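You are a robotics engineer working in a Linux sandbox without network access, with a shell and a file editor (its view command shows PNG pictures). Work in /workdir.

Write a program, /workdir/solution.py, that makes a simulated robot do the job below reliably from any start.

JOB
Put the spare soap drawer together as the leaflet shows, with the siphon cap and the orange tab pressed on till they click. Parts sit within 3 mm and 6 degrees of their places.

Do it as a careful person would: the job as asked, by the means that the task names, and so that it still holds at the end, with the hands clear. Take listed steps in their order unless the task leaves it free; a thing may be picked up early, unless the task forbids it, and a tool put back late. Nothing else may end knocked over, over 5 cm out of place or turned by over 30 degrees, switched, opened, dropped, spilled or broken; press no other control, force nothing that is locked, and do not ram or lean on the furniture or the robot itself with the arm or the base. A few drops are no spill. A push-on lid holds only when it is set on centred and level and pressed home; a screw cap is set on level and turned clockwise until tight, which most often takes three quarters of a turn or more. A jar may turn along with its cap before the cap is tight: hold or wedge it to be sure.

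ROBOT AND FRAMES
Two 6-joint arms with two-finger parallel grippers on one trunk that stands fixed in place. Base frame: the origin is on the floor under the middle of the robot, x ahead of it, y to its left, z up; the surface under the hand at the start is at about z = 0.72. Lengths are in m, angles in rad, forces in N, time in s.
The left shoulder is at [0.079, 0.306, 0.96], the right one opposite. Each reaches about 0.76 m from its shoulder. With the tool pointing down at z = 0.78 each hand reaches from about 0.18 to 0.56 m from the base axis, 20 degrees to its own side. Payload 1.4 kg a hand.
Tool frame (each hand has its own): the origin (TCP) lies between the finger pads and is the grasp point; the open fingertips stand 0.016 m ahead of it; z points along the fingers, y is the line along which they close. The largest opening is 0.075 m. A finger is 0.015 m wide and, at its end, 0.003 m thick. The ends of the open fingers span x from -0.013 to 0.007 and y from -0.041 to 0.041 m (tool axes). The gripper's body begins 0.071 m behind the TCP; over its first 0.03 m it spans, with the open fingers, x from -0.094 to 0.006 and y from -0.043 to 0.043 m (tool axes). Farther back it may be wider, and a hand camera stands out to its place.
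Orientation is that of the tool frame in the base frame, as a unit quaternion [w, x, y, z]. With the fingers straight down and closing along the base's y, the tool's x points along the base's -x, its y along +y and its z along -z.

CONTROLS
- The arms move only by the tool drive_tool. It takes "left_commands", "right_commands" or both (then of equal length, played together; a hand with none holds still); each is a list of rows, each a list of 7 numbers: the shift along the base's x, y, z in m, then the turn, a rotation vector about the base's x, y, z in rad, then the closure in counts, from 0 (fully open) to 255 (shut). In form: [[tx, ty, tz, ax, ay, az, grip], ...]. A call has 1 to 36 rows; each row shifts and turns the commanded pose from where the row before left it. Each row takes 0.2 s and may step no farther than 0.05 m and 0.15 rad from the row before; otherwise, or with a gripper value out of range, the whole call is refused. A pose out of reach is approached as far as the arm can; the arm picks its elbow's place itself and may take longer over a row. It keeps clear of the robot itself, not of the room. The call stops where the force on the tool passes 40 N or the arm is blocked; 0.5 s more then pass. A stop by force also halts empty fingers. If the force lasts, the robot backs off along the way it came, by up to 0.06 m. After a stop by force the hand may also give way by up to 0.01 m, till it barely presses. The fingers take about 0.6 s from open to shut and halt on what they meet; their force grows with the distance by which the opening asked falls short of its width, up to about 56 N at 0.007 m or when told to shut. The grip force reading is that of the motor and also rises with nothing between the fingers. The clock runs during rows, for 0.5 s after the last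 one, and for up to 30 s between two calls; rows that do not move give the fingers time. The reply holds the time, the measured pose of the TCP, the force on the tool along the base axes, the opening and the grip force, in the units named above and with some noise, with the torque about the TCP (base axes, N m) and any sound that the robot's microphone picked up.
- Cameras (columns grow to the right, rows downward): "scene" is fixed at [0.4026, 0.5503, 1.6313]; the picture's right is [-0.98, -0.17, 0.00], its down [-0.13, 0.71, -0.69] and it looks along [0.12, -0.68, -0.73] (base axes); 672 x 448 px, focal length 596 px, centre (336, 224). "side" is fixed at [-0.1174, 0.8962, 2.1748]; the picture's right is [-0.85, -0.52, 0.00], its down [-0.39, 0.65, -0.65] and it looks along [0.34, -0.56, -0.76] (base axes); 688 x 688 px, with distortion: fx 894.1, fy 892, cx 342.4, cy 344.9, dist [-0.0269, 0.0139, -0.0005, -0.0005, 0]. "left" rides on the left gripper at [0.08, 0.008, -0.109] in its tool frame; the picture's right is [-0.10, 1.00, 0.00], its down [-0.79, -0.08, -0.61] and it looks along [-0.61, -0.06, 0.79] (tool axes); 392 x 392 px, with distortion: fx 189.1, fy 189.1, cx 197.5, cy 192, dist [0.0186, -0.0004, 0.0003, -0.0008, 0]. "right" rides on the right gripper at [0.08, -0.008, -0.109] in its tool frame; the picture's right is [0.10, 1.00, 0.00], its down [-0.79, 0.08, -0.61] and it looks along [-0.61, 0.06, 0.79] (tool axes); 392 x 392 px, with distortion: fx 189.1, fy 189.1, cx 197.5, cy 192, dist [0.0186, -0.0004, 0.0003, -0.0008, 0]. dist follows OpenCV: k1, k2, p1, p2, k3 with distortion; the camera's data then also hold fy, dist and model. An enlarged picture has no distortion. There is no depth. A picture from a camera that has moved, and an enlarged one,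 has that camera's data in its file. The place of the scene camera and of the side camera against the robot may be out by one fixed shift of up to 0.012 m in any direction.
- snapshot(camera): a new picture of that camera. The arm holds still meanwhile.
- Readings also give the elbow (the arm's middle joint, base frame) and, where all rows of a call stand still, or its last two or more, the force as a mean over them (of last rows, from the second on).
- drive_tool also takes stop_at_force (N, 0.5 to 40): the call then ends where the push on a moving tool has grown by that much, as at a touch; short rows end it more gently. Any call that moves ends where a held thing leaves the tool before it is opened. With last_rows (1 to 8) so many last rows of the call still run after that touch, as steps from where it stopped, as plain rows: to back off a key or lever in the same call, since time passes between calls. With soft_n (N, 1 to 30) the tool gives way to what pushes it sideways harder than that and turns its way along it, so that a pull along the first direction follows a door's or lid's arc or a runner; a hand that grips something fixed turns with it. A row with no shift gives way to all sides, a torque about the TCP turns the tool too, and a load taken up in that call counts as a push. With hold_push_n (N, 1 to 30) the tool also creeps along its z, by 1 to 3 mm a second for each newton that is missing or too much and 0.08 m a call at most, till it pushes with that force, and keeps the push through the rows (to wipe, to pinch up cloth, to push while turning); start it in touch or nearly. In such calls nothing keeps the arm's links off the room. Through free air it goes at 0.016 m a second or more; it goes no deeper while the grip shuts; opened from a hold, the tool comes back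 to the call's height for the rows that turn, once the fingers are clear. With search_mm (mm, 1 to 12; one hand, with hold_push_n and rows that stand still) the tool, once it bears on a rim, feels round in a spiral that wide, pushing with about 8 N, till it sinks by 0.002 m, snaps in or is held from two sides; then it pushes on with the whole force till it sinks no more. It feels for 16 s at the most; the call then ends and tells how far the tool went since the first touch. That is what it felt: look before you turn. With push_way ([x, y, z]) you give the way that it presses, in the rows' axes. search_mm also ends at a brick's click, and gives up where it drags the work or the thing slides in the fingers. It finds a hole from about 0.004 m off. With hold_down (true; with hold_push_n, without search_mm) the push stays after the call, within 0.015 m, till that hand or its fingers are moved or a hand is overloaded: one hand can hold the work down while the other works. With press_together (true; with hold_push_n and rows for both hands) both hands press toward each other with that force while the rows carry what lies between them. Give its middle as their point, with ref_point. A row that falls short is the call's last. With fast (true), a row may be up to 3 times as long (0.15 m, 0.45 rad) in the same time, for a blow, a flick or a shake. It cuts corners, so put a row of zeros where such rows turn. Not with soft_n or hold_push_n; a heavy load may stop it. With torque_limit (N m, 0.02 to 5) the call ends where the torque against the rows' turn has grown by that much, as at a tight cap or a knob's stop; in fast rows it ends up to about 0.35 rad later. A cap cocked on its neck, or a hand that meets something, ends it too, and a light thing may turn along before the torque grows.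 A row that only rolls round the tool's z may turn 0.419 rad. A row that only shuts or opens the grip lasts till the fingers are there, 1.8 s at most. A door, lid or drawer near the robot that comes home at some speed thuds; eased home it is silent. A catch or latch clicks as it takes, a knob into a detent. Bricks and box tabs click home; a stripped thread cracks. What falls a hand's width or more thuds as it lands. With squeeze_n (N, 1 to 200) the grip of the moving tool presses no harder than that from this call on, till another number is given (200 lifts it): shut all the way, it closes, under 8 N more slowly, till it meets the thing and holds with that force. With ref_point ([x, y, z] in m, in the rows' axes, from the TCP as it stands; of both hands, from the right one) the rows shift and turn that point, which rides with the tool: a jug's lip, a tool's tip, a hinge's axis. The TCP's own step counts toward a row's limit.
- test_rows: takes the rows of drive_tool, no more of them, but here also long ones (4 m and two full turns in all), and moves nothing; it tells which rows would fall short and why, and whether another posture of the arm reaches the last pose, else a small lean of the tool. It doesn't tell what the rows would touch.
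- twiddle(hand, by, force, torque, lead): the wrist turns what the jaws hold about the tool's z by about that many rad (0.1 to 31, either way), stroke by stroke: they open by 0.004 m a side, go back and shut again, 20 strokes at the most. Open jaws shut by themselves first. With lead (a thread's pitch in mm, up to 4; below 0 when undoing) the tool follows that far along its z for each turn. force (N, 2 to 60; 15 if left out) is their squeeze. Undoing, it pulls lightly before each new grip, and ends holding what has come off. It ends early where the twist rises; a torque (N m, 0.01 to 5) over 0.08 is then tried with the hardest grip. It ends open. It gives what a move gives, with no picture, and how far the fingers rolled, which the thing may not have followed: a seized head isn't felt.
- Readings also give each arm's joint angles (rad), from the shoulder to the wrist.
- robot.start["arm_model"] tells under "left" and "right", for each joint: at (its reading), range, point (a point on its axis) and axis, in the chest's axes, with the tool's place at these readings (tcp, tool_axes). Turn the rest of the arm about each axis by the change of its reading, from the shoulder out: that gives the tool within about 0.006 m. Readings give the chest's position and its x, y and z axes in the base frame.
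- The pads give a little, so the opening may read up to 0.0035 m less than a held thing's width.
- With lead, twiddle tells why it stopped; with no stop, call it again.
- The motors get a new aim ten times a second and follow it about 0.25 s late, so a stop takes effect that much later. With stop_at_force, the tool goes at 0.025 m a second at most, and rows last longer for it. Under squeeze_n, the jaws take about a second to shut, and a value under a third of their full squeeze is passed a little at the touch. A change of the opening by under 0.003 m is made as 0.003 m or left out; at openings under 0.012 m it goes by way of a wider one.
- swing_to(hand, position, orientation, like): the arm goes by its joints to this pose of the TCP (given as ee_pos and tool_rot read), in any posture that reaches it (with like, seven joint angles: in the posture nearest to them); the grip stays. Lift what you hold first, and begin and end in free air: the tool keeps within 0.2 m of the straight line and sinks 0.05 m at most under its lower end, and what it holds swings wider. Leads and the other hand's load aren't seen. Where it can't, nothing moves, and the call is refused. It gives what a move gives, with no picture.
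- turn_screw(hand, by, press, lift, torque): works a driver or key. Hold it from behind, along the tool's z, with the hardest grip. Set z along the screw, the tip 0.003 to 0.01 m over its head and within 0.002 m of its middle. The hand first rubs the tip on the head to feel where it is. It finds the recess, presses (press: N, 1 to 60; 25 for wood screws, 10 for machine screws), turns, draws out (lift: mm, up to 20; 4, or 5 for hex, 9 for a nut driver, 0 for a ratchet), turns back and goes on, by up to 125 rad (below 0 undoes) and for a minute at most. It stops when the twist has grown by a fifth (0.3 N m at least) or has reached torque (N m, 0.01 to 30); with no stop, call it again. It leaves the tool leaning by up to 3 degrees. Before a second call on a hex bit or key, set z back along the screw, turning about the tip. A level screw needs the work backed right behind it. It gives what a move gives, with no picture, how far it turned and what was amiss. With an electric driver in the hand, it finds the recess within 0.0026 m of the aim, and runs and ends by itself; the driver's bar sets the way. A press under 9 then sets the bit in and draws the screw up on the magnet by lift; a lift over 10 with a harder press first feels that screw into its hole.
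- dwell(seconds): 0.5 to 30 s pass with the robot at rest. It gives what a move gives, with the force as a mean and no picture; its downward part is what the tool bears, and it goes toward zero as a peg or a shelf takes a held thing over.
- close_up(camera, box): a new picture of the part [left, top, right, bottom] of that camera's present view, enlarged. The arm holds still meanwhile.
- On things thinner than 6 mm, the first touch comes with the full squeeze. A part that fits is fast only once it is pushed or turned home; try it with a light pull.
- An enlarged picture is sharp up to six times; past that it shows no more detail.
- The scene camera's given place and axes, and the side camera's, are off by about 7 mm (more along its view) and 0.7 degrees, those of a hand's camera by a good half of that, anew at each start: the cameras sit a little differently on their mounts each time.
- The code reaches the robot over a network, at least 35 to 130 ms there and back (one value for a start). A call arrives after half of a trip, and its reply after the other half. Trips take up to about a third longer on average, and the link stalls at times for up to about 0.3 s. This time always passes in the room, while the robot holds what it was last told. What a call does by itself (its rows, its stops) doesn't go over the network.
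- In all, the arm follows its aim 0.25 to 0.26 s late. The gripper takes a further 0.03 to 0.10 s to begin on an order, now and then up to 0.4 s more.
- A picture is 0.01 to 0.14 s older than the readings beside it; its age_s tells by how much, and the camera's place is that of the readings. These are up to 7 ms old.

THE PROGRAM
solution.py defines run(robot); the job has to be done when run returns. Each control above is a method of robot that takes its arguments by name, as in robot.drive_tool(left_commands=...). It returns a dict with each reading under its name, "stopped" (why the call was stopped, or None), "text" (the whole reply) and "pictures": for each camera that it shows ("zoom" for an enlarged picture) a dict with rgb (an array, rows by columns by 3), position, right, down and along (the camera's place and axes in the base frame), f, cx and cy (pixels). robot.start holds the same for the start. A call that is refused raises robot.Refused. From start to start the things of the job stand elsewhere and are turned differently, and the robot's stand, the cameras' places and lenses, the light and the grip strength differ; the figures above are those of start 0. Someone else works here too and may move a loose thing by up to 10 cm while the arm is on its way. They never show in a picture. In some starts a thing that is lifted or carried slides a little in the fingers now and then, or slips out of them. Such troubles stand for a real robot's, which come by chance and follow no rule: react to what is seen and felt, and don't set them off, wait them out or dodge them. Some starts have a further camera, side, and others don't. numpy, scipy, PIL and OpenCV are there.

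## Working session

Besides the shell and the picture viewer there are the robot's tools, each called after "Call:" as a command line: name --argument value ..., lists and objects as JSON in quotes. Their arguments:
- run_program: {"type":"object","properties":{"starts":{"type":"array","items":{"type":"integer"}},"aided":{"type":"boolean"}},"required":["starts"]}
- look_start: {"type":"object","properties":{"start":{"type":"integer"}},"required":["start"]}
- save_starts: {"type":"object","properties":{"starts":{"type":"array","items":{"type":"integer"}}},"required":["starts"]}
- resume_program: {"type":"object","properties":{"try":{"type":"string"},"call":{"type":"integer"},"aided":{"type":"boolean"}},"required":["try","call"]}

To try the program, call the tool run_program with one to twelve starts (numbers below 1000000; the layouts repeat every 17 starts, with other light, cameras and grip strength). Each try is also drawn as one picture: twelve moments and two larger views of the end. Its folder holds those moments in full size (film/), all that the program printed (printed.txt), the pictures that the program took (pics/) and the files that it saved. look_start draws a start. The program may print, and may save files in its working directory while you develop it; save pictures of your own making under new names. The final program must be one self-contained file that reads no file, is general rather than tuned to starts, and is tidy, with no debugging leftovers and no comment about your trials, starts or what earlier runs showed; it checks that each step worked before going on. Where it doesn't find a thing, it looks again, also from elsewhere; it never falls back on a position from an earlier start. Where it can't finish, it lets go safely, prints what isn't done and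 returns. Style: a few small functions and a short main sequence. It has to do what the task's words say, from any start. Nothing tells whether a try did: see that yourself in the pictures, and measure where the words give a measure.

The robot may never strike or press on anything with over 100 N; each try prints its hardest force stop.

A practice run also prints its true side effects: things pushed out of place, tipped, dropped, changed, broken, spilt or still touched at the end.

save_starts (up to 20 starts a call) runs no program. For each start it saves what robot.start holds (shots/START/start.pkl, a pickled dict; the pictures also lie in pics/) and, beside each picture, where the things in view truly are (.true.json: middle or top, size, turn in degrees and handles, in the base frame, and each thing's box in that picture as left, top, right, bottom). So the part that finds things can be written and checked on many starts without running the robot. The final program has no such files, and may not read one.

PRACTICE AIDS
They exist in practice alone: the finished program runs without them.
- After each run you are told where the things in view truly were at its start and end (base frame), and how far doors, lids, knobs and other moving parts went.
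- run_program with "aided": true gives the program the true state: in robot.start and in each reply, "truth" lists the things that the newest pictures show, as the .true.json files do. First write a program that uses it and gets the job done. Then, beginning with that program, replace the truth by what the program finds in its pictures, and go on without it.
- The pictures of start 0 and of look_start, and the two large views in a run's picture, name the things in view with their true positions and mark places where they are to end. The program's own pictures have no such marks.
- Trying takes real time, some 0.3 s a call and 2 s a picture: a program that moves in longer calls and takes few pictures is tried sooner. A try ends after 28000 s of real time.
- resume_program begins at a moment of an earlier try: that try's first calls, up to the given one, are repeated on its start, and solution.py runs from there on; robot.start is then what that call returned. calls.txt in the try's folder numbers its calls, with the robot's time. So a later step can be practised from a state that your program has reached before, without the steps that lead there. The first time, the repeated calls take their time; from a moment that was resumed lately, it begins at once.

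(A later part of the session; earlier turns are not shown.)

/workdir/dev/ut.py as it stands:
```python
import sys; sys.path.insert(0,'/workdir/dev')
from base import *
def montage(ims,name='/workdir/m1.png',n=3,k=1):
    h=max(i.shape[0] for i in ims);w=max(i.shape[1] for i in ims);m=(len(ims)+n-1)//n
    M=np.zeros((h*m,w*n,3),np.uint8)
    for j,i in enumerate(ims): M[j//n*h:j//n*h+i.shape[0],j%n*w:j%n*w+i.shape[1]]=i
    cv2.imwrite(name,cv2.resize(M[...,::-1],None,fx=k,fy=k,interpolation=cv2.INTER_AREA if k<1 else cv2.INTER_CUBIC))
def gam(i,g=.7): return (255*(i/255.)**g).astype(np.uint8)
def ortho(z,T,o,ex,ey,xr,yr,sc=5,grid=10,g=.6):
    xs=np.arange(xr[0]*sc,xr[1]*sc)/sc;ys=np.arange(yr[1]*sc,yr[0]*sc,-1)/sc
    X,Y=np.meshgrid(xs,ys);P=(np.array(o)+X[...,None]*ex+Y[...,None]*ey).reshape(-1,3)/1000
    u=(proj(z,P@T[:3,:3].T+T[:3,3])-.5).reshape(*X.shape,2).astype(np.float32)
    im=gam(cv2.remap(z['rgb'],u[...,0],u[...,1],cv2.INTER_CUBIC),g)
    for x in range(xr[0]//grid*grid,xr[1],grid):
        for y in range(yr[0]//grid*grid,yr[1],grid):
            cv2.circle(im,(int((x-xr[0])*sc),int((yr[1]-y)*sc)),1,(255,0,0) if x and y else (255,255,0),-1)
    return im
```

```bash
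cd /workdir && cat src/3_vision.py src/4_parts.py
```

```text
# ---------------------------------------------------------------- pictures

class View:
    """A picture, its camera's pose in the world, and the (shape, pose) pairs that may hide things."""

    def __init__(self, picture, pose, screens=(), scale=1.0):
        self.picture, self.pose, self.screens = picture, pose, list(screens)
        rgb = cv2.resize(picture["rgb"].astype(np.float32), None, fx=scale, fy=scale,
                         interpolation=cv2.INTER_AREA)
        self.image = cv2.GaussianBlur(rgb + 12, (0, 0), 0.7)
        self.size = np.array(self.image.shape[1::-1])
        self.focal = scale * np.array([picture["f"], picture.get("fy", picture["f"])])
        self.centre = scale * np.array([picture["cx"], picture["cy"]])
        self.lens = picture.get("dist", np.zeros(5))
        self.maps = {}

    def project(self, points):
        local = moved(inv(self.pose), np.atleast_2d(points))
        x, y = (local[:, :2] / local[:, 2:].clip(1)).clip(-2, 2).T
        k1, k2, p1, p2, k3 = self.lens
        r2 = x * x + y * y
        radial = 1 + r2 * (k1 + r2 * (k2 + r2 * k3))
        return self.centre + self.focal * np.c_[x * radial + 2 * p1 * x * y + p2 * (r2 + 2 * x * x),
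                                                y * radial + 2 * p2 * x * y + p1 * (r2 + 2 * y * y)]

    def shows(self, points, margin=4):
        pixels = self.project(points)
        return ((pixels > margin) & (pixels < self.size - margin)).all(1)

    def zoom_at(self, point):
        """Pixels per mm at a point."""
        return self.focal[0] / max(20.0, moved(inv(self.pose), point)[2])

    def clear(self, points, shape):
        """Which points are in the picture and not hidden by any other shape."""
        free = self.shows(points)
        for screen, pose in self.screens:
            if screen is not shape:
                back = inv(pose)
                free[free] = ~screen.hides(moved(back, points[free]), moved(back, self.pose[:3, 3]))
        return free

    def edges_near(self, pixels, normals, sigma):
        """Offset along each normal to the likeliest edge, and that edge's contrast."""
        steps = np.arange(-int(2.5 * sigma) - 2, int(2.5 * sigma) + 2.01, 0.5)
        line = pixels[:, None] + steps[:, None] * normals[:, None] - 0.5
        along = normals[:, None, ::-1] * [-1, 1]
        profile = np.mean([cv2.remap(self.image, (line + k * along).astype(np.float32), None,
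                                     cv2.INTER_LINEAR, borderMode=cv2.BORDER_REPLICATE)
                           for k in range(-2, 3)], 0)
        rise = profile[:, 2:] - profile[:, :-2]
        slope = np.sqrt(rise.mean(2) ** 2 + 9 * rise.var(2))
        before, here, after = slope[:, :-2], slope[:, 1:-1], slope[:, 2:]
        contrast = here / profile[:, 2:-2].mean(2) * ((here > before) & (here >= after))
        best = (np.sqrt(contrast) * np.exp(-0.5 * (steps[2:-2] / sigma) ** 2)).argmax(1)
        pick = np.arange(len(pixels)), best
        fine = (before - after)[pick] / ((before - 2 * here + after)[pick] - 1e-9)
        return steps[2:-2][best] + 0.25 * fine.clip(-1, 1), contrast[pick]

    def edge_maps(self):
        """Edge strength for eight directions."""
        if "edges" not in self.maps:
            log = cv2.GaussianBlur(np.log(self.image), (0, 0), 0.6)
            dx, dy = cv2.Sobel(log, -1, 1, 0) / 8, cv2.Sobel(log, -1, 0, 1) / 8
            slopes = np.array([norm(dx * np.cos(a) + dy * np.sin(a), axis=2)
                               for a in np.arange(8) * np.pi / 8], np.float32)
            pure = (slopes - 1.5 * np.roll(slopes, 4, 0)).clip(0)
            self.maps["edges"] = np.array([cv2.GaussianBlur(m / (m + 0.04), (0, 0), 1.0) for m in pure])
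        return self.maps["edges"]


def reported_pose(picture):
    return frame(1000 * np.array(picture["position"]), picture["right"], picture["down"], picture["along"])


def seen_edges(view, shape, pose):
    """The shape's edge points that the view should show, and their normals in the picture."""
    points, ways, _ = shape.outline(moved(inv(pose), view.pose[:3, 3]))
    spots = moved(pose, points)
    run = view.project(moved(pose, points + ways)) - view.project(spots)
    keep = view.clear(spots, shape) & (norm(run, axis=1) > 0.25 * view.zoom_at(moved(pose, shape.middle)))
    return points[keep], unit(run[keep, ::-1] * [1, -1])


Fit = namedtuple("Fit", "pose score count")


def fit(shape, pose, views, reach=3.0, spread=(20, 20, 20, 0.1, 0.1, 0.3)):
    """Pulls the shape's edges onto those in the pictures, from up to about twice `reach` mm off."""
    start, stiffness = pose, np.diag(1 / np.array(spread, float) ** 2)
    score = count = 0
    for sigma in np.r_[np.geomspace(reach, 0.3, 3 + int(2 * np.log2(reach / 0.3))), 0.3]:
        matches = [match(view, shape, pose, sigma) for view in views]
        matches = [m for m in matches if m]
        if not matches:
            return Fit(pose, 0.0, 0)
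        for _ in range(3):
            miss, slopes, trust = map(np.concatenate, zip(*(m(pose) for m in matches)))
            weight = 0.3 * trust / (1 + 4 * miss ** 2)
            pose = nudged(pose, -np.linalg.solve(slopes.T @ (weight[:, None] * slopes) + stiffness,
                                                 slopes.T @ (weight * miss) + stiffness @ gap(start, pose)))
        score, count = np.mean(trust * (abs(miss) < 1)), len(miss)
    return Fit(pose, score, count)


def match(view, shape, pose, sigma):
    """Pairs edge points with picture edges; gives a function of the pose: misses, slopes, trust."""
    points, normals = seen_edges(view, shape, pose)
    if len(points) < 8:
        return None
    sigma = max(1.0, sigma * view.zoom_at(moved(pose, shape.middle)))
    pixels = view.project(moved(pose, points))
    offsets, contrast = view.edges_near(pixels, normals, sigma)

    def misses(trial):
        spots = moved(trial, points)
        at = [((view.project(spots + step) - pixels) * normals).sum(1) for step in (0, *AXES * 0.01)]
        push = (np.transpose(at[1:]) - at[0][:, None]) / 0.01
        slopes = np.c_[push, np.cross(spots - trial[:3, 3], push)]
        return (at[0] - offsets) / sigma, slopes / sigma, contrast / (contrast + 0.02)
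    return misses


def slide(view, shape, pose, radius, colour=None):
    """Slides the outline over the picture; gives the best score and the pose, kept at its height."""
    points, ways, inner = shape.outline(moved(inv(pose), view.pose[:3, 3]), len(shape.points) // 300 + 1)
    middle = moved(pose, shape.middle)
    reach = int(radius * view.zoom_at(middle)) + 1
    pixels = view.project(moved(pose, points))
    run = view.project(moved(pose, points + ways)) - pixels
    bins = np.round(np.arctan2(run[:, 0], -run[:, 1]) * 8 / np.pi).astype(int) % 8
    scores = windows(view, "edges", bins, pixels, reach)
    if colour:
        scores = scores * windows(view, colour, 0, view.project(moved(pose, inner[::3])), reach)
    row, column = np.unravel_index(scores.argmax(), scores.shape)
    target = view.project(middle)[0] + [column - reach, row - reach]
    place = middle
    for _ in range(3):
        here, east, north = view.project([place, place + X, place + Y])
        place = place + np.r_[np.linalg.lstsq(np.c_[east - here, north - here], target - here)[0], 0]
    return scores.max(), shift(*(place - middle)) @ pose


def windows(view, kind, layers, pixels, reach):
    """The mean of a map's square neighbourhoods round the given pixels."""
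    if (kind, reach) not in view.maps:
        maps = view.edge_maps() if kind == "edges" else colour_map(view, kind)[None]
        rim = (2 * reach + 1,) * 2
        view.maps[kind, reach] = sliding_window_view(np.pad(maps, ((0, 0), rim, rim)), rim, (1, 2))
    x, y = (pixels + reach + 1).clip(0, view.size + 2 * reach + 1).astype(int).T
    return view.maps[kind, reach][layers, y, x].mean(0)


TINTS = {"blue": (-0.33, 0.43, 0.36), "teal": (-0.52, -0.04, 0.36),
         "orange": (0.55, -0.64, 0.36), "plain": (0.01, -0.02, 0.22)}


def colour_map(view, colour):
    """How well each pixel fits a colour, given as log(red/green), log(blue/green), tolerance."""
    red, green, blue = np.log(view.image).transpose(2, 0, 1)
    u, v, tolerance = TINTS[colour]
    distance = np.hypot((red - green).clip(-0.6, 0.6) - u, (blue - green).clip(-0.7, 0.55) - v)
    return np.exp(-(distance / tolerance) ** 4)
# ---------------------------------------------------------------- the parts

TOOL_DOWN = frame((0, 0, 0), -Y, -X, -Z)
PAD_SPOT = 9.0
PAD = np.array([(x, 0, z) for x in (-4.5, -1.5, 1.5, 4.5) for z in np.arange(-7.5, 14, 3)])
Grasps = namedtuple("Grasps", "poses widths costs")


def grasps_on(faces, centre, weight):
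    """Tool poses in a part's frame. A face is (closing axis, width, middle, span across, span up)."""
    rows = []
    for axis, width, middle, across, up in faces:
        side = np.linspace(*across, 1 + 2 * int(np.ptp(across) / 14 + 0.6))
        side = side.clip(across[0] + 4, across[1] - 4) if len(side) > 1 else [np.mean(across)]
        a, z, tilt, flip = (g.ravel() for g in np.meshgrid(
            side, np.arange(up[1], max(up[0], up[1] - 13), -2), np.arange(-180, 180, 3) * DEG, (0, np.pi)))
        spot = shift(middle, a, z) if axis is X else shift(a, middle, z)
        heading = turn(Z, flip + (0 if axis is X else np.pi / 2))
        poses = spot @ heading @ turn(X, tilt) @ TOOL_DOWN @ shift(z=-PAD_SPOT)
        pad = moved(poses, PAD)
        a, z = pad[..., 1 if axis is X else 0], pad[..., 2]
        touching = (a > across[0]) & (a < across[1]) & (z > up[0]) & (z < up[1])
        area = touching.sum(1).clip(0.1)
        lever = abs((a * touching).sum(1) / area - centre[1 if axis is X else 0])
        costs = 12 / area + weight * lever / 30
        rows.append([v[area >= 4] for v in (poses, np.full(len(area), width), costs)])
    return Grasps(*map(np.concatenate, zip(*rows)))


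class Part:
    """A part: its looks, grips and place. It enters `rise` above its place and may fall the last `fall`."""

    def __init__(self, name, solids, colour, faces, place, rise, fall, turns=2, weight=0.5,
                 rests=(np.eye(4),), base=None, clicks=False):
        self.name, self.shape, self.colour = name, Shape(solids), colour
        self.place, self.rise, self.fall, self.rests = shift(*place), rise, fall, rests
        self.symmetries = turn(Z, np.arange(turns) * 2 * np.pi / turns)
        self.base, self.clicks = base, clicks
        self.grasps = grasps_on(faces, self.shape.middle, weight)


BODY = Shape(body_solids())
FIXTURES = Shape([block(24, 70, 0, 16, x=-220, y=-170), block(120, 8, 0, 9, x=-290, y=-68),
                  block(120, 8, 0, 9, x=-290, y=-92), rod(3, 0, 12, 180, -170)])
GATE = Part("gate", gate_solids(), "blue", [(X, 26, 0, (-5, 5), (48, 60)), (Y, 12, 0, (-12, 12), (48, 60))],
            place=(-49.5, 20, 3), rise=47, fall=27)
SIEVE = Part("sieve", sieve_solids(), "plain",
             [(X, 24, 0, (-5, 5), (51, 62)), (Y, 12, 0, (-11, 11), (51, 62))],
             place=(56, 66.5, 3), rise=47, fall=30)
CUP = Part("cup", cup_solids(), "teal", [(X, 48.8, 0, (-44, 44), (36, 56))],
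           place=(6.5, -29.5, 3), rise=47, fall=27, turns=1)
CAP = Part("cap", cap_solids(), "blue", [(X, 16, 0, (-3, 3), (22, 39))],
           place=(0, 16, 6), rise=30, fall=18, turns=24, rests=(shift(0, 20.5, 8) @ turn(X, 90 * DEG),),
           base=CUP, clicks=True)
GRID = Part("grid", grid_solids(), "blue", [(X, 12, 0, (-15, 15), (9, 21)), (Y, 32, 0, (-5, 5), (9, 21))],
            place=(0, 0, 50.6), rise=5.4, fall=0, base=CUP)
TAB = Part("tab", tab_solids(), "orange", [(X, 28, 0, (-19, 19), (0, 13)), (Y, 38, 0, (-14, 14), (0, 13))],
           place=(6.5, 62, 50), rise=8, fall=3, clicks=True)
PANEL = Part("panel", panel_solids(), "plain", [(Y, 14, -7, (-63, 63), (53, 66))],
             place=(0, -95, 1), rise=19, fall=6, turns=1, weight=1.5)
PARTS = [GATE, SIEVE, CUP, CAP, GRID, TAB, PANEL]
```

```bash
cd /workdir && cat src/5_arm.py src/7_plan.py dev/lib.py /tmp/a.py
```

```text
# ---------------------------------------------------------------- arms

LOW = np.array([-2.5, -1.5, 0.42, -1.535, -1.535, -2.059])
HIGH = np.array([2.5, 2.0, 3.0, 1.535, 1.535, 2.059])
UPPER_ARM, FOREARM, ELBOW_KINK = 264.0, np.hypot(245, 60), np.arctan2(60, 245)
WRIST_TO_TOOL = shift(-44, 0, -166.3) @ np.diag([-1.0, 1, -1, 1])


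def link_poses(joints):
    """Upper arm, forearm, wrist and tool in the frame of the shoulder's upright axis."""
    q = np.moveaxis(joints, -1, 0)
    upper = turn(Z, q[0]) @ shift(20) @ turn(Y, q[1])
    fore = upper @ shift(z=UPPER_ARM) @ turn(Y, q[2] - np.pi / 2)
    wrist = fore @ shift(245, 0, 60) @ turn(Y, q[3] - np.pi / 2)
    return upper, fore, wrist, wrist @ shift(z=-74) @ turn(X, q[4]) @ turn(Z, q[5]) @ WRIST_TO_TOOL


def forward(joints):
    return link_poses(joints)[3]


def inverse(poses):
    """Joint angles for tool poses in the shoulder frame; out of reach, the arm comes out straight."""
    wrist = poses @ inv(WRIST_TO_TOOL)
    x, y, z = np.moveaxis(wrist[..., :3, 3], -1, 0)
    swing = np.arctan2(y, x)
    cos, sin = np.cos(swing)[..., None], np.sin(swing)[..., None]
    ahead = cos * wrist[..., 0, :] + sin * wrist[..., 1, :]
    left = cos * wrist[..., 1, :] - sin * wrist[..., 0, :]
    pitch = np.arctan2(ahead[..., 2], wrist[..., 2, 2])
    out, up = np.hypot(x, y) - 20 + 74 * np.sin(pitch), z + 74 * np.cos(pitch)
    bend = np.arccos(((out ** 2 + up ** 2 - UPPER_ARM ** 2 - FOREARM ** 2)
                      / (2 * UPPER_ARM * FOREARM)).clip(-1, 1))
    lean = np.arctan2(out, up) - np.arctan2(FOREARM * np.sin(bend), UPPER_ARM + FOREARM * np.cos(bend))
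    elbow = bend + ELBOW_KINK
    return np.stack([swing, lean, elbow, (pitch - lean - elbow) % (2 * np.pi) - np.pi,
                     np.arcsin((-left[..., 2]).clip(-1, 1)), np.arctan2(left[..., 0], left[..., 1])], -1)


def jacobian(joints):
    return gap(forward(joints), forward(joints + 1e-4 * np.eye(6))).T / 1e-4


def strain(joints):
    """A cost that grows towards the joints' limits and is infinite just before them."""
    room = np.minimum(joints - LOW, HIGH - joints)
    return np.where(room.min(-1) > 0.06, ((0.45 - room).clip(0) ** 2).sum(-1) * 8, np.inf)


def camera_mount(side):
    return frame((80, 8 * side, -110), (-0.0967 * side, 0.9953, 0), (-0.7867, -0.0764 * side, -0.6126),
                 (-0.6097, -0.0598 * side, 0.7904))


@lru_cache(64)
def hand_hull(opening, side):
    """Points on the outside of the hand in the tool frame; all but the fingers have a margin."""
    points = []
    for z in (15.2, 9, 2, -5, -12, -21, -30, -40, -48, -55, -68):
        x0, x1, inner, outer = (np.interp(z, FINGER[:, 0], column) for column in FINGER.T[1:])
        points += [(x, way * (opening / 2 + y), z) for x in np.linspace(x0, x1, 2 + int((x1 - x0) / 16))
                   for y in (inner + 1, outer) for way in (-1, 1)]
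    points += [(x, y, z) for x in (-99, -45, 11) for y in np.linspace(-47, 47, 9) for z in (-65, -84)]
    points += [(-44 + 34 * np.cos(a), 34 * np.sin(a), z) for a in np.arange(8) * np.pi / 4 for z in (-120, -190)]
    points += [(x + 5, 0.1 * side * x + y, -107) for x in range(0, 80, 10) for y in (-6, 6)]
    cube = np.array([(x, y, z) for x in (-13, 0, 13) for y in (-13, 13) for z in (-25, -12, 1)])
    return np.vstack([points, moved(camera_mount(side), cube)])


class Arm:
    """One arm: its calibrated kinematics and a servo that makes up for the joints' friction."""

    def __init__(self, robot, name, origin):
        self.robot, self.name, self.side = robot, name, 1 if name == "left" else -1
        self.base = self.nominal_base = origin @ shift(60, 300 * self.side, 960)
        self.offsets, self.flange = np.zeros(6), np.eye(4)
        self.mount = camera_mount(self.side)

    def tool(self, joints=None):
        return self.base @ forward((self.joints if joints is None else joints) + self.offsets) @ self.flange

    def solve(self, poses):
        return inverse(inv(self.base) @ poses @ inv(self.flange)) - self.offsets

    def strain(self, poses):
        joints = self.solve(poses)
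        return np.maximum(strain(joints), strain(joints + self.offsets))
# ---------------------------------------------------------------- planning

class Terrain:
    """A height map of everything that the hands have to stay above, grown by a margin."""

    CORNER, CELLS = np.array([-700, -700]), (1100, 1400)

    def __init__(self, things, origin, margin=3):
        self.heights = np.full(self.CELLS, -9, np.float32)
        self.heights[:-265 - self.CORNER[1]] = -150
        self.raise_to(block(840, 340, -9, 0, y=-60).corners)
        self.raise_to(moved(origin, box(-300, 150, -200, 200, 0, 1400).corners))
        for step in range(8):
            self.raise_to(box(-320, 320, 135 + 10 * step, 400, 0, 32 * (step + 1)).corners)
        for shape, pose in things:
            for solid in shape.solids:
                self.raise_to(moved(pose, solid.corners))
        disc = cv2.getStructuringElement(cv2.MORPH_ELLIPSE, (2 * margin + 1,) * 2)
        self.heights = cv2.dilate(self.heights, disc)

    def raise_to(self, corners):
        cells = np.round(corners[:, :2] - self.CORNER).astype(np.int32)
        low, high = cells.min(0).clip(0), cells.max(0).clip(0) + 1
        patch = self.heights[low[1]:high[1], low[0]:high[0]]
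        if patch.size:
            mask = cv2.fillConvexPoly(np.zeros(patch.shape, np.uint8), cv2.convexHull(cells - low), 1) > 0
            patch[mask] = np.maximum(patch[mask], corners[:, 2].max())

    def under(self, points):
        cells = (points[..., :2] - self.CORNER + 0.5).astype(int).clip(0, np.array(self.CELLS[::-1]) - 1)
        return self.heights[cells[..., 1], cells[..., 0]]

    def clearance(self, poses, points):
        """For each pose, how far the lowest of the points stays above the terrain."""
        chunks = (moved(poses[k:k + 2000], points) for k in range(0, len(poses) + 1, 2000))
        return np.concatenate([(spots[..., 2] - self.under(spots)).min(-1) for spots in chunks])


JAW_ROOM = 14.0
REGRASP_COST = 4.0
Step = namedtuple("Step", "arm grasp width target final cost")


def reach_costs(arm, terrain, tools, openings, lift):
    """How awkward it is to put the tool at these poses and to lift it from there; inf where it cannot."""
    costs = np.maximum(arm.strain(tools), arm.strain(shift(z=lift) @ tools))
    openings = np.broadcast_to(openings, costs.shape)
    for opening in np.unique(openings):
        chosen = np.isfinite(costs) & (openings == opening)
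        room = terrain.clearance(tools[chosen], hand_hull(opening, arm.side))
        costs[chosen] += np.where(room > 1.2, 3 / room.clip(1.2, 8) ** 1.5, np.inf)
    return costs + 0.5 * (1 + tools[..., 2, 2])


def seat_costs(arm, terrain, part, goal, grasps):
    """The cost of ending each grasp with the part at its place, and the pose in which to let go."""
    falls = np.linspace(0, part.fall, 1 + int(part.fall / 3))
    targets = (shift(z=falls)[:, None] @ goal @ part.symmetries).reshape(-1, 4, 4)
    costs = reach_costs(arm, terrain, targets[:, None] @ grasps.poses, grasps.widths + 7, part.rise + 10)
    costs += np.repeat(falls / 15, len(part.symmetries))[:, None]
    return costs.min(0), targets[costs.argmin(0)]


def pick_costs(arm, terrain, part, poses, grasps):
    """The cost of each grasp on the part standing at each of the poses."""
    tools = poses[:, None] @ grasps.poses
    return reach_costs(arm, terrain, tools, grasps.widths + JAW_ROOM, 35) + grasps.costs


def some(grasps, chosen):
    return Grasps(*(field[chosen] for field in grasps))


def varied(grasps, costs):
    """The cheapest grasp of each kind of approach."""
    order = np.argsort(costs)[:np.isfinite(costs).sum()]
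    kinds = np.round(grasps.poses[order, :3, 1:3] * 5).reshape(-1, 6)
    return order[np.unique(kinds, axis=0, return_index=True)[1]]


def free_spots(terrain, part, count, rng):
    """Poses in which the part can be set down on the board with room around it."""
    spots = shift(rng.uniform(-400, 400, 8 * count), rng.uniform(-215, 90, 8 * count))
    spots = spots @ turn(Z, rng.uniform(-np.pi, np.pi, 8 * count)) @ part.rests[0]
    inside, rim = (moved(spots, part.shape.points[::5] + grow * unit(part.shape.points[::5] - part.shape.middle))
                   for grow in (0, 12))
    return spots[(terrain.under(inside).min(1) == 0) & (terrain.under(rim).max(1) == 0)][:count]


def plan_step(arms, terrain, around, part, pose, goal, rng):
    """The next pick and place: straight to the goal or, where that is awkward, to a spot on the board.

    `terrain` leaves the part out and `around` includes it where it stands."""
    own = part.own_fit()
    grasps = some(part.grasps, own)
    picks = [pick_costs(arm, around, part, pose[None], grasps)[0] for arm in arms]
    seats = [seat_costs(arm, terrain, part, goal, grasps) for arm in arms]
    steps = []
    for arm, pick, (seat, targets) in zip(arms, picks, seats):
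        k = np.argmin(pick + seat)
        steps.append(Step(arm, grasps.poses[k], grasps.widths[k], targets[k], True, pick[k] + seat[k]))
    print('   ', part.name, [np.isfinite(p).sum() for p in picks], [np.isfinite(s[0]).sum() for s in seats], [round(s.cost,1) for s in steps])
    return min(steps, key=lambda step: step.cost)
import glob,pickle,json,time,sys,os
for _f in sorted(glob.glob('/workdir/src/*.py')): exec(compile(open(_f).read(),_f,'exec'))
np.set_printoptions(precision=2,suppress=True,linewidth=190)
def montage(ims,name='/workdir/m1.png',n=3,k=1):
    h=max(i.shape[0] for i in ims);w=max(i.shape[1] for i in ims);m=(len(ims)+n-1)//n
    M=np.zeros((h*m,w*n,3),np.uint8)
    for j,i in enumerate(ims): M[j//n*h:j//n*h+i.shape[0],j%n*w:j%n*w+i.shape[1]]=i
    cv2.imwrite(name,cv2.resize(M[...,::-1],None,fx=k,fy=k,interpolation=cv2.INTER_AREA if k<1 else cv2.INTER_CUBIC))
def gam(i,g=.7): return (255*(i/255.)**g).astype(np.uint8)
def draw(v,items,k=1,col=(255,0,0),text=None):
    im=cv2.resize(gam(v.picture['rgb']),None,fx=k,fy=k,interpolation=cv2.INTER_CUBIC)
    for sh,T in items:
        for u in v.project(moved(T,seen_edges(v,sh,T)[0]))*k-.5: cv2.circle(im,(int(u[0]*16),int(u[1]*16)),12,col,-1,cv2.LINE_AA,4)
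    if text: cv2.putText(im,text,(4,16),0,.5,(255,255,0),1)
    return im
def truth(s):
    d={}
    for f in glob.glob(f'/workdir/shots/{s}/pics/*.true.json'):
        for t in json.load(open(f))['things']: d[t['name'].split()[-1]]=t
    g=d['gate'];B=shift(*g['centre'][:2]*np.array([1e3,1e3]),729)@turn(Z,g['yaw']*DEG)@shift(170,-220.5)@turn(Z,-90*DEG)
    if 'body' in d: B[:2,3]=np.array(d['body']['centre'][:2])*1e3
    out={}
    for k,t in d.items():
        if k in('gate','sieve','cup','cap','grid','tab','panel'):
            T=shift(t['centre'][0]*1e3,t['centre'][1]*1e3,729)@turn(Z,t['yaw']*DEG)
            if k=='panel': T=T@shift(0,-3)
            if k=='cap': T=T@shift(0,0,t['centre'][2]*1e3-729)@turn(Y,90*DEG)@shift(0,0,-20.5)
            out[k]=inv(B)@T
    return B,out,d
def start(s): return pickle.load(open(f'/workdir/shots/{s}/start.pkl','rb'))
exec(open('/workdir/dev/lib.py').read())
Part.own_fit=lambda s: s.grasps.poses[:,2,2]<.4
print([len(p.grasps.costs) for p in PARTS])
for s in range(17):
    B,P,_=truth(s);arms=[Arm(None,h,inv(B)) for h in('left','right')];print(s);t=time.time()
    poses={p:P[p.name] for p in PARTS if p.name in P}
    if CAP in poses:
        T=poses[CAP];x=unit(np.cross(Z,T[:3,2]));poses[CAP]=frame(T[:3,3],x,np.cross(T[:3,2],x),T[:3,2])
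    for p in PARTS:
        if p not in poses: continue
        th=[(BODY,np.eye(4)),(FIXTURES,np.eye(4))]+[(q.shape,T) for q,T in poses.items() if q is not p]
        goal=(p.base.place if p.base else np.eye(4))@p.place
        st=plan_step(arms,Terrain(th,inv(B)),Terrain(th+[(p.shape,poses[p])],inv(B)),p,poses[p],goal,None)
        poses[p]=goal
    print(time.time()-t)
```

```bash
cd /workdir && cat dev/base.py dev/exp5.py dev/exp6.py; ls runs; cat start0/pics/000_scene.json; ls shots/0 shots/0/pics
```

```text
import numpy as np, cv2, pickle, time
from scipy.spatial.transform import Rotation as Rot
np.set_printoptions(precision=4,suppress=True,linewidth=170)
def rv(v): return Rot.from_rotvec(v).as_matrix()
def rlog(R): return Rot.from_matrix(R).as_rotvec()
def pose(p=(0,0,0),R=np.eye(3)):
    T=np.eye(4);T[:3,:3]=R;T[:3,3]=p;return T
def inv(T): return pose(-T[:3,:3].T@T[:3,3],T[:3,:3].T)
def rx(a): c,s=np.cos(a),np.sin(a);return np.array([[1,0,0],[0,c,-s],[0,s,c]])
def ry(a): c,s=np.cos(a),np.sin(a);return np.array([[c,0,s],[0,1,0],[-s,0,c]])
def rz(a): c,s=np.cos(a),np.sin(a);return np.array([[c,-s,0],[s,c,0],[0,0,1]])
DOWN=np.diag([-1.,1,-1])
LIM=np.array([[-2.583,3.019],[-1.535,2.059],[0.035,3.054],[-1.535,1.535],[0.035,3.106],[-2.059,2.059]])
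def sgn(h): return 1 if h=='left' else -1
def fk(h,q):
    s=sgn(h);R=rz(-s*q[0]);p=np.array([.06,.3*s,.96])+R@[.02,0,0]
    R=R@ry(q[1]);p=p+R@[0,0,.264]
    R=R@ry(q[2]-np.pi/2);p=p+R@[.245,0,.06]
    R=R@ry(q[3]-np.pi/2);p=p+R@[0,0,-.074]
    R=R@rx(s*(q[4]-np.pi/2))@rz(s*q[5]);p=p+R@[-.044,0,-.1663]
    return pose(p,R@DOWN)
def ik(h,T):
    s=sgn(h);R=T[:3,:3]@DOWN;W=T[:3,3]-R@[-.044,0,-.1663]-[.06,.3*s,.96]
    a=np.arctan2(W[1],W[0]);M=rz(-a)@R
    yaw=np.arcsin(np.clip(-M[1,2],-1,1));pit=np.arctan2(M[0,2],M[2,2]);roll=np.arctan2(M[1,0],M[1,1])
    r=np.hypot(W[0],W[1])-.02+.074*np.sin(pit);z=W[2]+.074*np.cos(pit)
    l1,l2,b=.264,np.hypot(.245,.06),np.arctan2(.06,.245);d=np.hypot(r,z)
    c=(d*d-l1*l1-l2*l2)/(2*l1*l2)
    if abs(c)>1: return None
    e=np.arccos(c);q2=np.arctan2(r,z)-np.arctan2(l2*np.sin(e),l1+l2*c);q3=e+b
    return np.array([-s*a,q2,q3,pit+np.pi-q2-q3,np.pi/2+s*yaw,s*roll])
def ok(q,m=0.03): return q is not None and np.all(q>LIM[:,0]+m) and np.all(q<LIM[:,1]-m)
def joints(r,h): return np.array(r[h+'_joint angles'])[[0,1,3,4,5,6]]
def tool(r,h):
    w,x,y,z=r[h+'_tool_rot'];return pose(r[h+'_ee_pos'],Rot.from_quat([x,y,z,w]).as_matrix())
def quat(R):
    x,y,z,w=Rot.from_matrix(R).as_quat();return [w,x,y,z]
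def campose(p):
    R=np.array([p['right'],p['down'],p['along']]).T;U,_,V=np.linalg.svd(R);return pose(p['position'],U@V)
def proj(p,X):
    C=inv(campose(p));Y=np.atleast_2d(X)@C[:3,:3].T+C[:3,3];x,y=Y[:,0]/Y[:,2],Y[:,1]/Y[:,2]
    if p.get('dist') is not None:
        k1,k2,p1,p2,k3=p['dist'];r2=x*x+y*y;k=1+k1*r2+k2*r2*r2+k3*r2**3
        x,y=x*k+2*p1*x*y+p2*(r2+2*x*x),y*k+p1*(r2+2*y*y)+2*p2*x*y
    return np.c_[p['f']*x+p['cx'],p.get('fy',p['f'])*y+p['cy']]
def mount(h):
    s=sgn(h);R=np.array([[-.0967*s,-.7867,-.6097],[.9953,-.0764*s,-.0598*s],[0,-.6126,.7904]]);U,_,V=np.linalg.svd(R)
    return pose([.08,.008*s,-.109 if s>0 else -.1107],U@V)
def jac(h,q):
    T=fk(h,q);return np.array([np.r_[(fk(h,q+1e-5*e)[:3,3]-T[:3,3]),rlog(fk(h,q+1e-5*e)[:3,:3]@T[:3,:3].T)]/1e-5 for e in np.eye(6)]).T
def run(robot):
    r=robot.start;h='right';C=[tool(r,h)]
    th={t['name']:t for t in r['truth']};g=th['liquid gate'];a=np.radians(g['yaw']);B=np.array(g['centre'])+rz(a)@[.170,-.2205,-.03]
    def show(tag,r):
        T=tool(r,h);q=joints(r,h);print(tag,'t%.1f'%r['clock'],T[:3,3],'dp',((C[0][:3,3]-T[:3,3])*1000).round(1),'dq',np.degrees(ik(h,C[0])-q).round(1),'F',r[h+'_wrist_force'],r[h+'_wrist_torque'],r['stopped'])
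    def go(q1,still=3,step=.05,grip=255):
        q0=ik(h,C[0]);n=int(np.abs(q1-q0).max()/step)+1;rows=[]
        for f in np.arange(1,n+1)/n:
            T=fk(h,q0+f*(q1-q0));rows.append(list(np.r_[T[:3,3]-C[0][:3,3],rlog(T[:3,:3]@C[0][:3,:3].T)])+[grip]);C[0]=T
        rows+=[[0]*6+[grip]]*still
        for k in range(0,len(rows),36): r=robot.drive_tool(**{h+'_commands':rows[k:k+36]})
        return r
    R=rz(a+.3)@ry(-.75)@DOWN;P=B+rz(a)@[.035,-.006,.05]
    show('hover',go(ik(h,pose(P+[0,0,.1],R))));show('hover',go(ik(h,pose(P+[0,0,.03],R))))
    show('touch',go(ik(h,pose(P+[0,0,.003],R)),step=.01))
    q0=ik(h,C[0]);K=np.array([80,80,80,10,10,10.])
    for F in(3,6,10,15,20,25,30):
        r=go(q0+jac(h,q0)[:3].T@[0,0,-F]/K,step=.03);show('F%d'%F,r)
        if r['stopped']: print(r['text']);break
    r=robot.drive_tool(right_commands=[[0]*6+[255]]*3);show('still',r)
    show('back',go(q0));show('up',go(ik(h,pose(P+[0,0,.06],R))))
    G=pose(P+[-.02,0,.08],R);r=robot.swing_to(hand=h,position=list(G[:3,3]),orientation=quat(R));C[0]=G;show('swing',r);print(r['text'][:100])
    r=robot.drive_tool(right_commands=[[0]*6+[255]]*3);show('still',r)
    for d in(.02,-.04,.02): show('z',go(ik(h,pose(C[0][:3,3]+[0,0,d],R)),step=.01))
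    print(robot.test_rows(right_commands=[[.3,0,0,0,0,0,255]])['text'])
    show('touch',go(ik(h,pose(P+[0,0,.012],R)),step=.01))
    for k in range(2):
        r=robot.drive_tool(right_commands=[[0]*6+[255]]*15,hold_push_n=25,push_way=[0,0,-1]);show('hold',r)
    print(r['text'][:300])
    r=robot.drive_tool(right_commands=[[0]*6+[255]]*3);show('still',r)
    show('up',go(ik(h,pose(P+[0,0,.08],R))))
def run(robot):
    r=robot.start;C={h:tool(r,h) for h in('left','right')};out=[];rng=np.random.default_rng(1)
    th={t['name']:t for t in r['truth']};g=th['liquid gate'];a=np.radians(g['yaw']);B=np.array(g['centre'])+rz(a)@[.170,-.2205,-.03]
    def play(h,Q,**kw):
        rows=[]
        for q in Q:
            T=fk(h,q);d=np.r_[T[:3,3]-C[h][:3,3],rlog(T[:3,:3]@C[h][:3,:3].T)];n=int(max(np.linalg.norm(d[:3])/.049,np.linalg.norm(d[3:])/.149))+1;rows+=[list(d/n)+[0]]*n;C[h]=T
        for k in range(0,len(rows),36):
            r=robot.drive_tool(**{h+'_commands':rows[k:k+36]},**kw)
            if not r['text'].startswith('clock'): print('TEXT',r['text'].split('clock')[0][:300])
        return r
    def line(q0,q1,step=.06):
        n=int(np.abs(q1-q0).max()/step)+1;return [q0+f*(q1-q0) for f in np.arange(1,n+1)/n]
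    def go(h,q1,still=2): return play(h,line(ik(h,C[h]),q1)+[q1]*still)
    def rec(tag,h,r,pic=False):
        p=robot.snapshot(camera=h)['pictures'][h] if pic else None;out.append((tag,h,p,{k:v for k,v in r.items() if k not in('pictures',)},ik(h,C[h])))
    go('left',np.array([-1.3,.1,1.9,1.0,1.57,0]))
    h='right';D=np.radians(1)
    go(h,ik(h,pose(B+[-.1,-.02,.2],rz(a)@ry(-.5)@DOWN)))
    q=ik(h,pose(B+[-.03,0,.125],rz(a)@ry(-.7)@DOWN));rec('base',h,go(h,q),True)
    for k in list(range(0,36))+list(range(36,-12,-1)): rec('ramp',h,play(h,[q+k*.15*D*np.array([1,-1,1,1,1,1])]*2),k%2==0)
    s=np.array([1,1,-1,1,1,1.])
    for k in range(12):
        t=q+max(0,k-5)*.1*D*s;b=t-s*D*np.array([2,4,3.5,3,3,3]);rec('re%d'%k,h,play(h,line(ik(h,C[h]),b,.03)+[b]+line(b,t,.007)+[t]*2),True)
    A=D*np.array([1.,2.2,-1.8,1.5,1.5,1.5])
    for name,per in(('dA',1),('dB',2)):
      for k in range(10):
        t=q+max(0,k-4)*.1*D*s;go(h,t+rng.normal(0,2*D,6)*[1,.3,.3,1,1,1],0)
        rec(name+'%d'%k,h,play(h,[t+A*(1-i/33)*(-1)**(i//per)*min(1,i/2) for i in range(34)]+[t]*2),True)
    for k in range(4): rec('dwell',h,robot.dwell(seconds=5),True)
    r=play(h,line(ik(h,C[h]),q+[0,-.15,0,0,0,0],.03),stop_at_force=.5);print(r['stopped']);print(r['text'][:400])
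    pickle.dump((B,a,out),open('arm.pkl','wb'))
002_start4
003_start4
004_start12
004_start14
004_start16
004_start2
004_start3
004_start5
005_start5
006_start3
006_start9
007_start9
008_start3
008_start9
009_start3
009_start9
010_start3
010_start9
{"position": [0.4026, 0.5503, 1.6313], "right": [-0.9846, -0.1746, 0.0], "down": [-0.1266, 0.714, -0.6886], "along": [0.1202, -0.678, -0.7251], "f": 596.2, "cx": 336.0, "cy": 224.0, "age_s": 0.081}shots/0:
pics
start.pkl

shots/0/pics:
000_left.json
000_left.png
000_left.true.json
000_right.json
000_right.png
000_right.true.json
000_scene.json
000_scene.png
000_scene.true.json
000_side.json
000_side.png
000_side.true.json
```

View /workdir/start0/pics/000_scene.png

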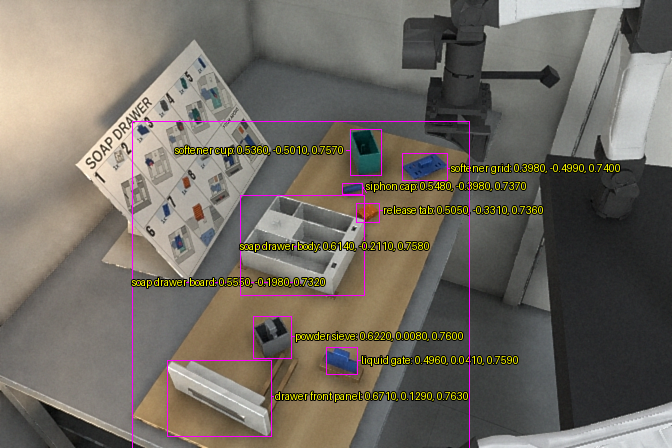

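View /workdir/start0/pics/000_side.png

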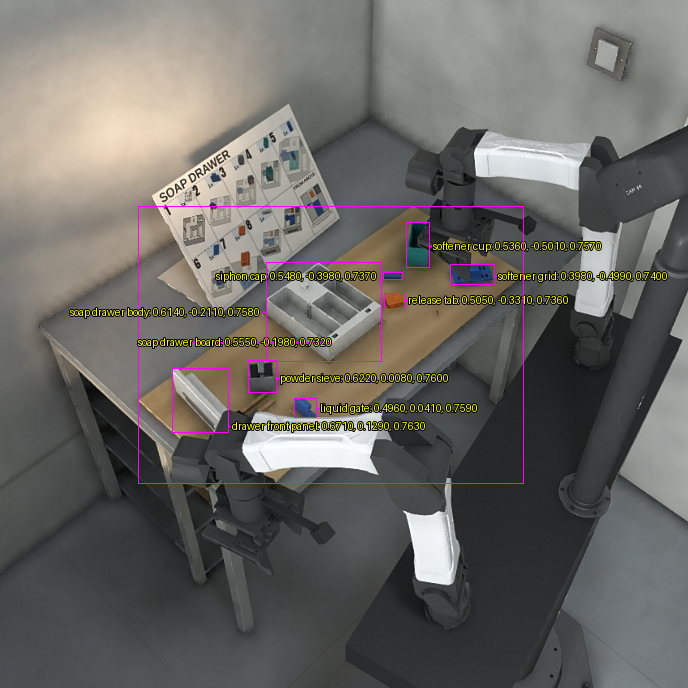

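```bash
cd /workdir && cat dev/exp2.py dev/fit_finger.py | head -70; python3 - <<'P'
import pickle,numpy as np
B,a,out=pickle.load(open('runs/010_start3/arm.pkl','rb'))
r=out[5][3];print({k:v for k,v in r.items() if k!='text'});print({k:v for k,v in out[1][2].items() if k!='rgb'})
z=pickle.load(open('runs/004_start2/zooms.pkl','rb'));print(type(z),len(z))
for k in (z if isinstance(z,list) else list(z.items()))[:4]:
    print([ (x if not isinstance(x,dict) else {a:(b.shape if a=='rgb' else b) for a,b in x.items()}) for x in k])
P
```

```text
def run(robot):
    r=robot.start;out=[]
    th={t['name']:t for t in r['truth']} if isinstance(r['truth'],list) else r['truth']
    print(th.keys())
    g=th['liquid gate'];a=np.radians(g['yaw'])
    B=np.array(g['centre'])+rz(a)@[.171,-.219,0]
    tg={k.split()[-1]:np.array(t['centre']) for k,t in th.items() if 'board' not in k and 'door' not in k}
    tg['body']=B
    for cam in ['scene','side']:
        if cam not in r['pictures']: continue
        p=r['pictures'][cam];H,W=p['rgb'].shape[:2]
        for k,c in tg.items():
            u=proj(p,c)[0];d=np.linalg.norm(c-p['position'])
            hh=max(H/12,{'body':.125,'panel':.09}.get(k,.055)*p['f']/d);hw=hh*W/H
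            if not(0<u[0]<W and 0<u[1]<H): continue
            u=np.clip(u,[hw,hh],[W-hw,H-hh])
            z=robot.close_up(camera=cam,box=[int(u[0]-hw),int(u[1]-hh),int(u[0]+hw),int(u[1]+hh)])['pictures']['zoom']
            out.append((cam,k,z))
    pickle.dump((th,out),open('zooms.pkl','wb'))
from cad import *
from ut import montage,gam
def finger(w,zt=14.6,xt=5.8,xb=-6.1,tt=3,z1=-12.6,x1=6.8,b1=-28.1,t1=7.1,i1=.5,z2=-40,x2=7.2,b2=-52,t2=18.2,i2=2.1,z3=-55,x3=9,b3=-95,t3=22.2,i3=2.5):
    L=[(z3,b3,x3,i3,t3),(z2,b2,x2,i2,t2),(z1,b1,x1,i1,t1),(zt,xb,xt,0,tt)];P=[]
    for s in(1,-1):
        M=[(z,a,b)+((w/2+i,w/2+t) if s>0 else(-w/2-t,-w/2-i)) for z,a,b,i,t in L];P+=[('tap',M[k],M[k+1]) for k in range(3)]
    return P
def loc(p,h): return recam(p,mount(h)@inv(campose(p)))
if __name__=='__main__':
    G=[]
    o=pickle.load(open('../runs/005_start5/grip.pkl','rb'))
    for h in('left','right'): G.append([(loc(p,h),{'0':74.9,'128':37.1,'200':16.,'255':0.}[t[4:]]) for t,c,p,r in o if c==h and t.startswith('ownz') and t!='ownz255'])
    for s in range(17):
        st=pickle.load(open(f'../shots/{s}/start.pkl','rb'))
        for h in('left','right'):
            if s!=5: G.append([(loc(st['pictures'][h],h),74.9)])
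    par={k:v for k,v in defaults(finger).items() if k!='w'};free=[k for k in par if k not in('z2','z3','b3')];m=len(free)
    sh=Shape(finger(74.9,**par),1.5,caps=False);Ts=[coarse(g[0][0],sh,np.eye(4),R=12 if len(g)==1 else 24,scales=(.96,1,1.04)) for g in G]
    for sig in(4,3,2,2,1.5,1.5,1,1):
        S={}
        for w in(74.9,37.1,16.,0.):
            b=Shape(finger(w,**par),1.5,caps=False);S[w]=b,[Shape(finger(w,**{**par,k:par[k]+.01}),1.5,b,caps=False) for k in free]
        N=m+6*len(G);H=np.zeros((N,N));bb=np.zeros(N);res=[]
        for v,(g,T) in enumerate(zip(G,Ts)):
            for p,w in g:
                b,var=S[w];i,u,n,gg,d=match(p,b,T,sig);eye=xf(inv(T),p['position']);X=b.outline(eye)[0][i]
                f=lambda T,X:((proj(p,xf(T,X))-u)*n).sum(1);r=f(T,X)
                J=np.array([(f(T,s.outline(eye)[0][i])-r)/.01 for s in var]+[(f(bump(T,1e-5*e),X)-r)/1e-5 for e in np.eye(6)]).T
                wt=gg/(gg+.05)/(1+(r/(.5*sig))**2)*.3;ix=np.r_[:m,m+6*v:m+6*v+6];H[np.ix_(ix,ix)]+=J.T@(wt[:,None]*J);bb[ix]+=J.T@(wt*r);res+=list(np.abs(r))
            L=1/np.array([.003]*3+[.005]*3)**2;ix=np.arange(m+6*v,m+6*v+6);H[ix,ix]+=L;bb[ix]+=L*np.r_[T[:3,3],rlog(T[:3,:3])]
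        H[np.arange(m),np.arange(m)]+=.3;x=-np.linalg.solve(H,bb)
        for k,dx in zip(free,x): par[k]+=dx
        Ts=[bump(T,x[m+6*v:m+6*v+6]) for v,T in enumerate(Ts)]
    print({k:round(float(v),1) for k,v in par.items()},np.median(res));D=np.array([np.r_[T[:3,3]*1e3,np.degrees(rlog(T[:3,:3]))] for T in Ts]);print(D[:2],D.mean(0),D.std(0),np.abs(D).max(0))
    montage([draw(p,Shape(finger(w,**par),1.5,caps=False),Ts[1],k=2)[60:600] for p,w in G[1]],n=2)
{'stopped': None, 'clock': 19.2, 'left_ee_pos': [0.1356, 0.5754, 0.9282], 'left_tool_rot': [0.046, -0.608, 0.792, 0.041], 'left_wrist_force': [1.3, 3.1, 0.5], 'left_wrist_torque': [-0.01, 0.04, 0.04], 'left_grip_width': 0.075, 'left_grip_force': 0.0, 'left_joint angles': [-1.299, 0.124, 0.0, 1.887, 1.009, 1.581, 0.01], 'left_elbow': [0.074, 0.3509, 1.2221], 'right_ee_pos': [0.4873, 0.0129, 0.8647], 'right_tool_rot': [0.347, -0.025, 0.937, 0.019], 'right_wrist_force': [-0.5, -0.1, 0.4], 'right_wrist_torque': [0.0, -0.01, 0.04], 'right_grip_width': 0.075, 'right_grip_force': 0.0, 'right_joint angles': [0.714, 0.684, 0.0, 1.468, 0.386, 1.967, 0.536], 'right_elbow': [0.201, -0.1781, 1.165], "right joints allow a turn about the tool's z of": [1.396, -2.618], 'chest position': [0.0001, 0.0, 0.9601], 'chest axes': [[1.0, 0.0, 0.0], [0.0, 1.0, 0.0], [0.0, 0.0, 1.0]], 'truth': [{'name': 'liquid gate', 'centre': [0.339, 0.218, 0.759], 'size': [0.054, 0.012, 0.061], 'yaw': 3.0, 'tilt': 0, 'foot_top_z': [0.729, 0.79]}, {'name': 'powder sieve', 'centre': [0.275, 0.325, 0.76], 'size': [0.041, 0.05, 0.063], 'yaw': -174.0, 'tilt': 0, 'foot_top_z': [0.729, 0.792]}, {'name': 'softener cup', 'centre': [0.429, -0.156, 0.757], 'size': [0.049, 0.09, 0.056], 'yaw': 32.0, 'tilt': 0, 'foot_top_z': [0.729, 0.785]}, {'name': 'softener grid',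 'centre': [0.323, -0.337, 0.736], 'size': [0.049, 0.09, 0.022], 'yaw': 96.0, 'tilt': 5, 'foot_top_z': [0.721, 0.752]}, {'name': 'drawer front panel', 'centre': [0.471, 0.258, 0.763], 'size': [0.18, 0.034, 0.068], 'yaw': 78.0, 'tilt': 0, 'foot_top_z': [0.729, 0.797]}, {'name': 'siphon cap', 'centre': [0.44, -0.368, 0.737], 'size': [0.016, 0.016, 0.041], 'yaw': 20.0, 'tilt': 90, 'foot_top_z': [0.729, 0.745]}, {'name': 'release tab', 'centre': [0.33, -0.089, 0.736], 'size': [0.028, 0.038, 0.014], 'yaw': 159.0, 'tilt': 0, 'foot_top_z': [0.729, 0.743]}, {'name': 'soap drawer body', 'centre': [0.52, 0.007, 0.758], 'size': [0.16, 0.19, 0.058], 'yaw': -87.0, 'tilt': 0, 'foot_top_z': [0.729, 0.787]}, {'name': 'soap drawer board', 'centre': [0.46, 0.004, 0.732], 'size': [0.84, 0.34, 0.025], 'yaw': -87.0, 'tilt': 0, 'foot_top_z': [0.72, 0.745]}, {'name': 'soap drawer leaflet', 'centre': [0.788, 0.143, 0.853], 'size': [0.42, 0.193, 0.265], 'yaw': -85.0, 'tilt': 0, 'foot_top_z': [0.72, 0.985]}]}
{'position': array([ 0.3563, -0.0028,  0.8983]), 'right': array([-0.1382,  0.9896, -0.0385]), 'down': array([0.1952, 0.0654, 0.9786]), 'along': array([ 0.971 ,  0.1278, -0.2022]), 'f': 189.1, 'cx': 197.5, 'cy': 192.0, 'fy': 189.1, 'dist': array([ 0.0186, -0.0004,  0.0003, -0.0008,  0.    ]), 'model': 'radial', 'age_s': 0.021}
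<class 'tuple'> 2Traceback (most recent call last):
  File "<stdin>", line 5, in <module>
AttributeError: 'tuple' object has no attribute 'items'
```

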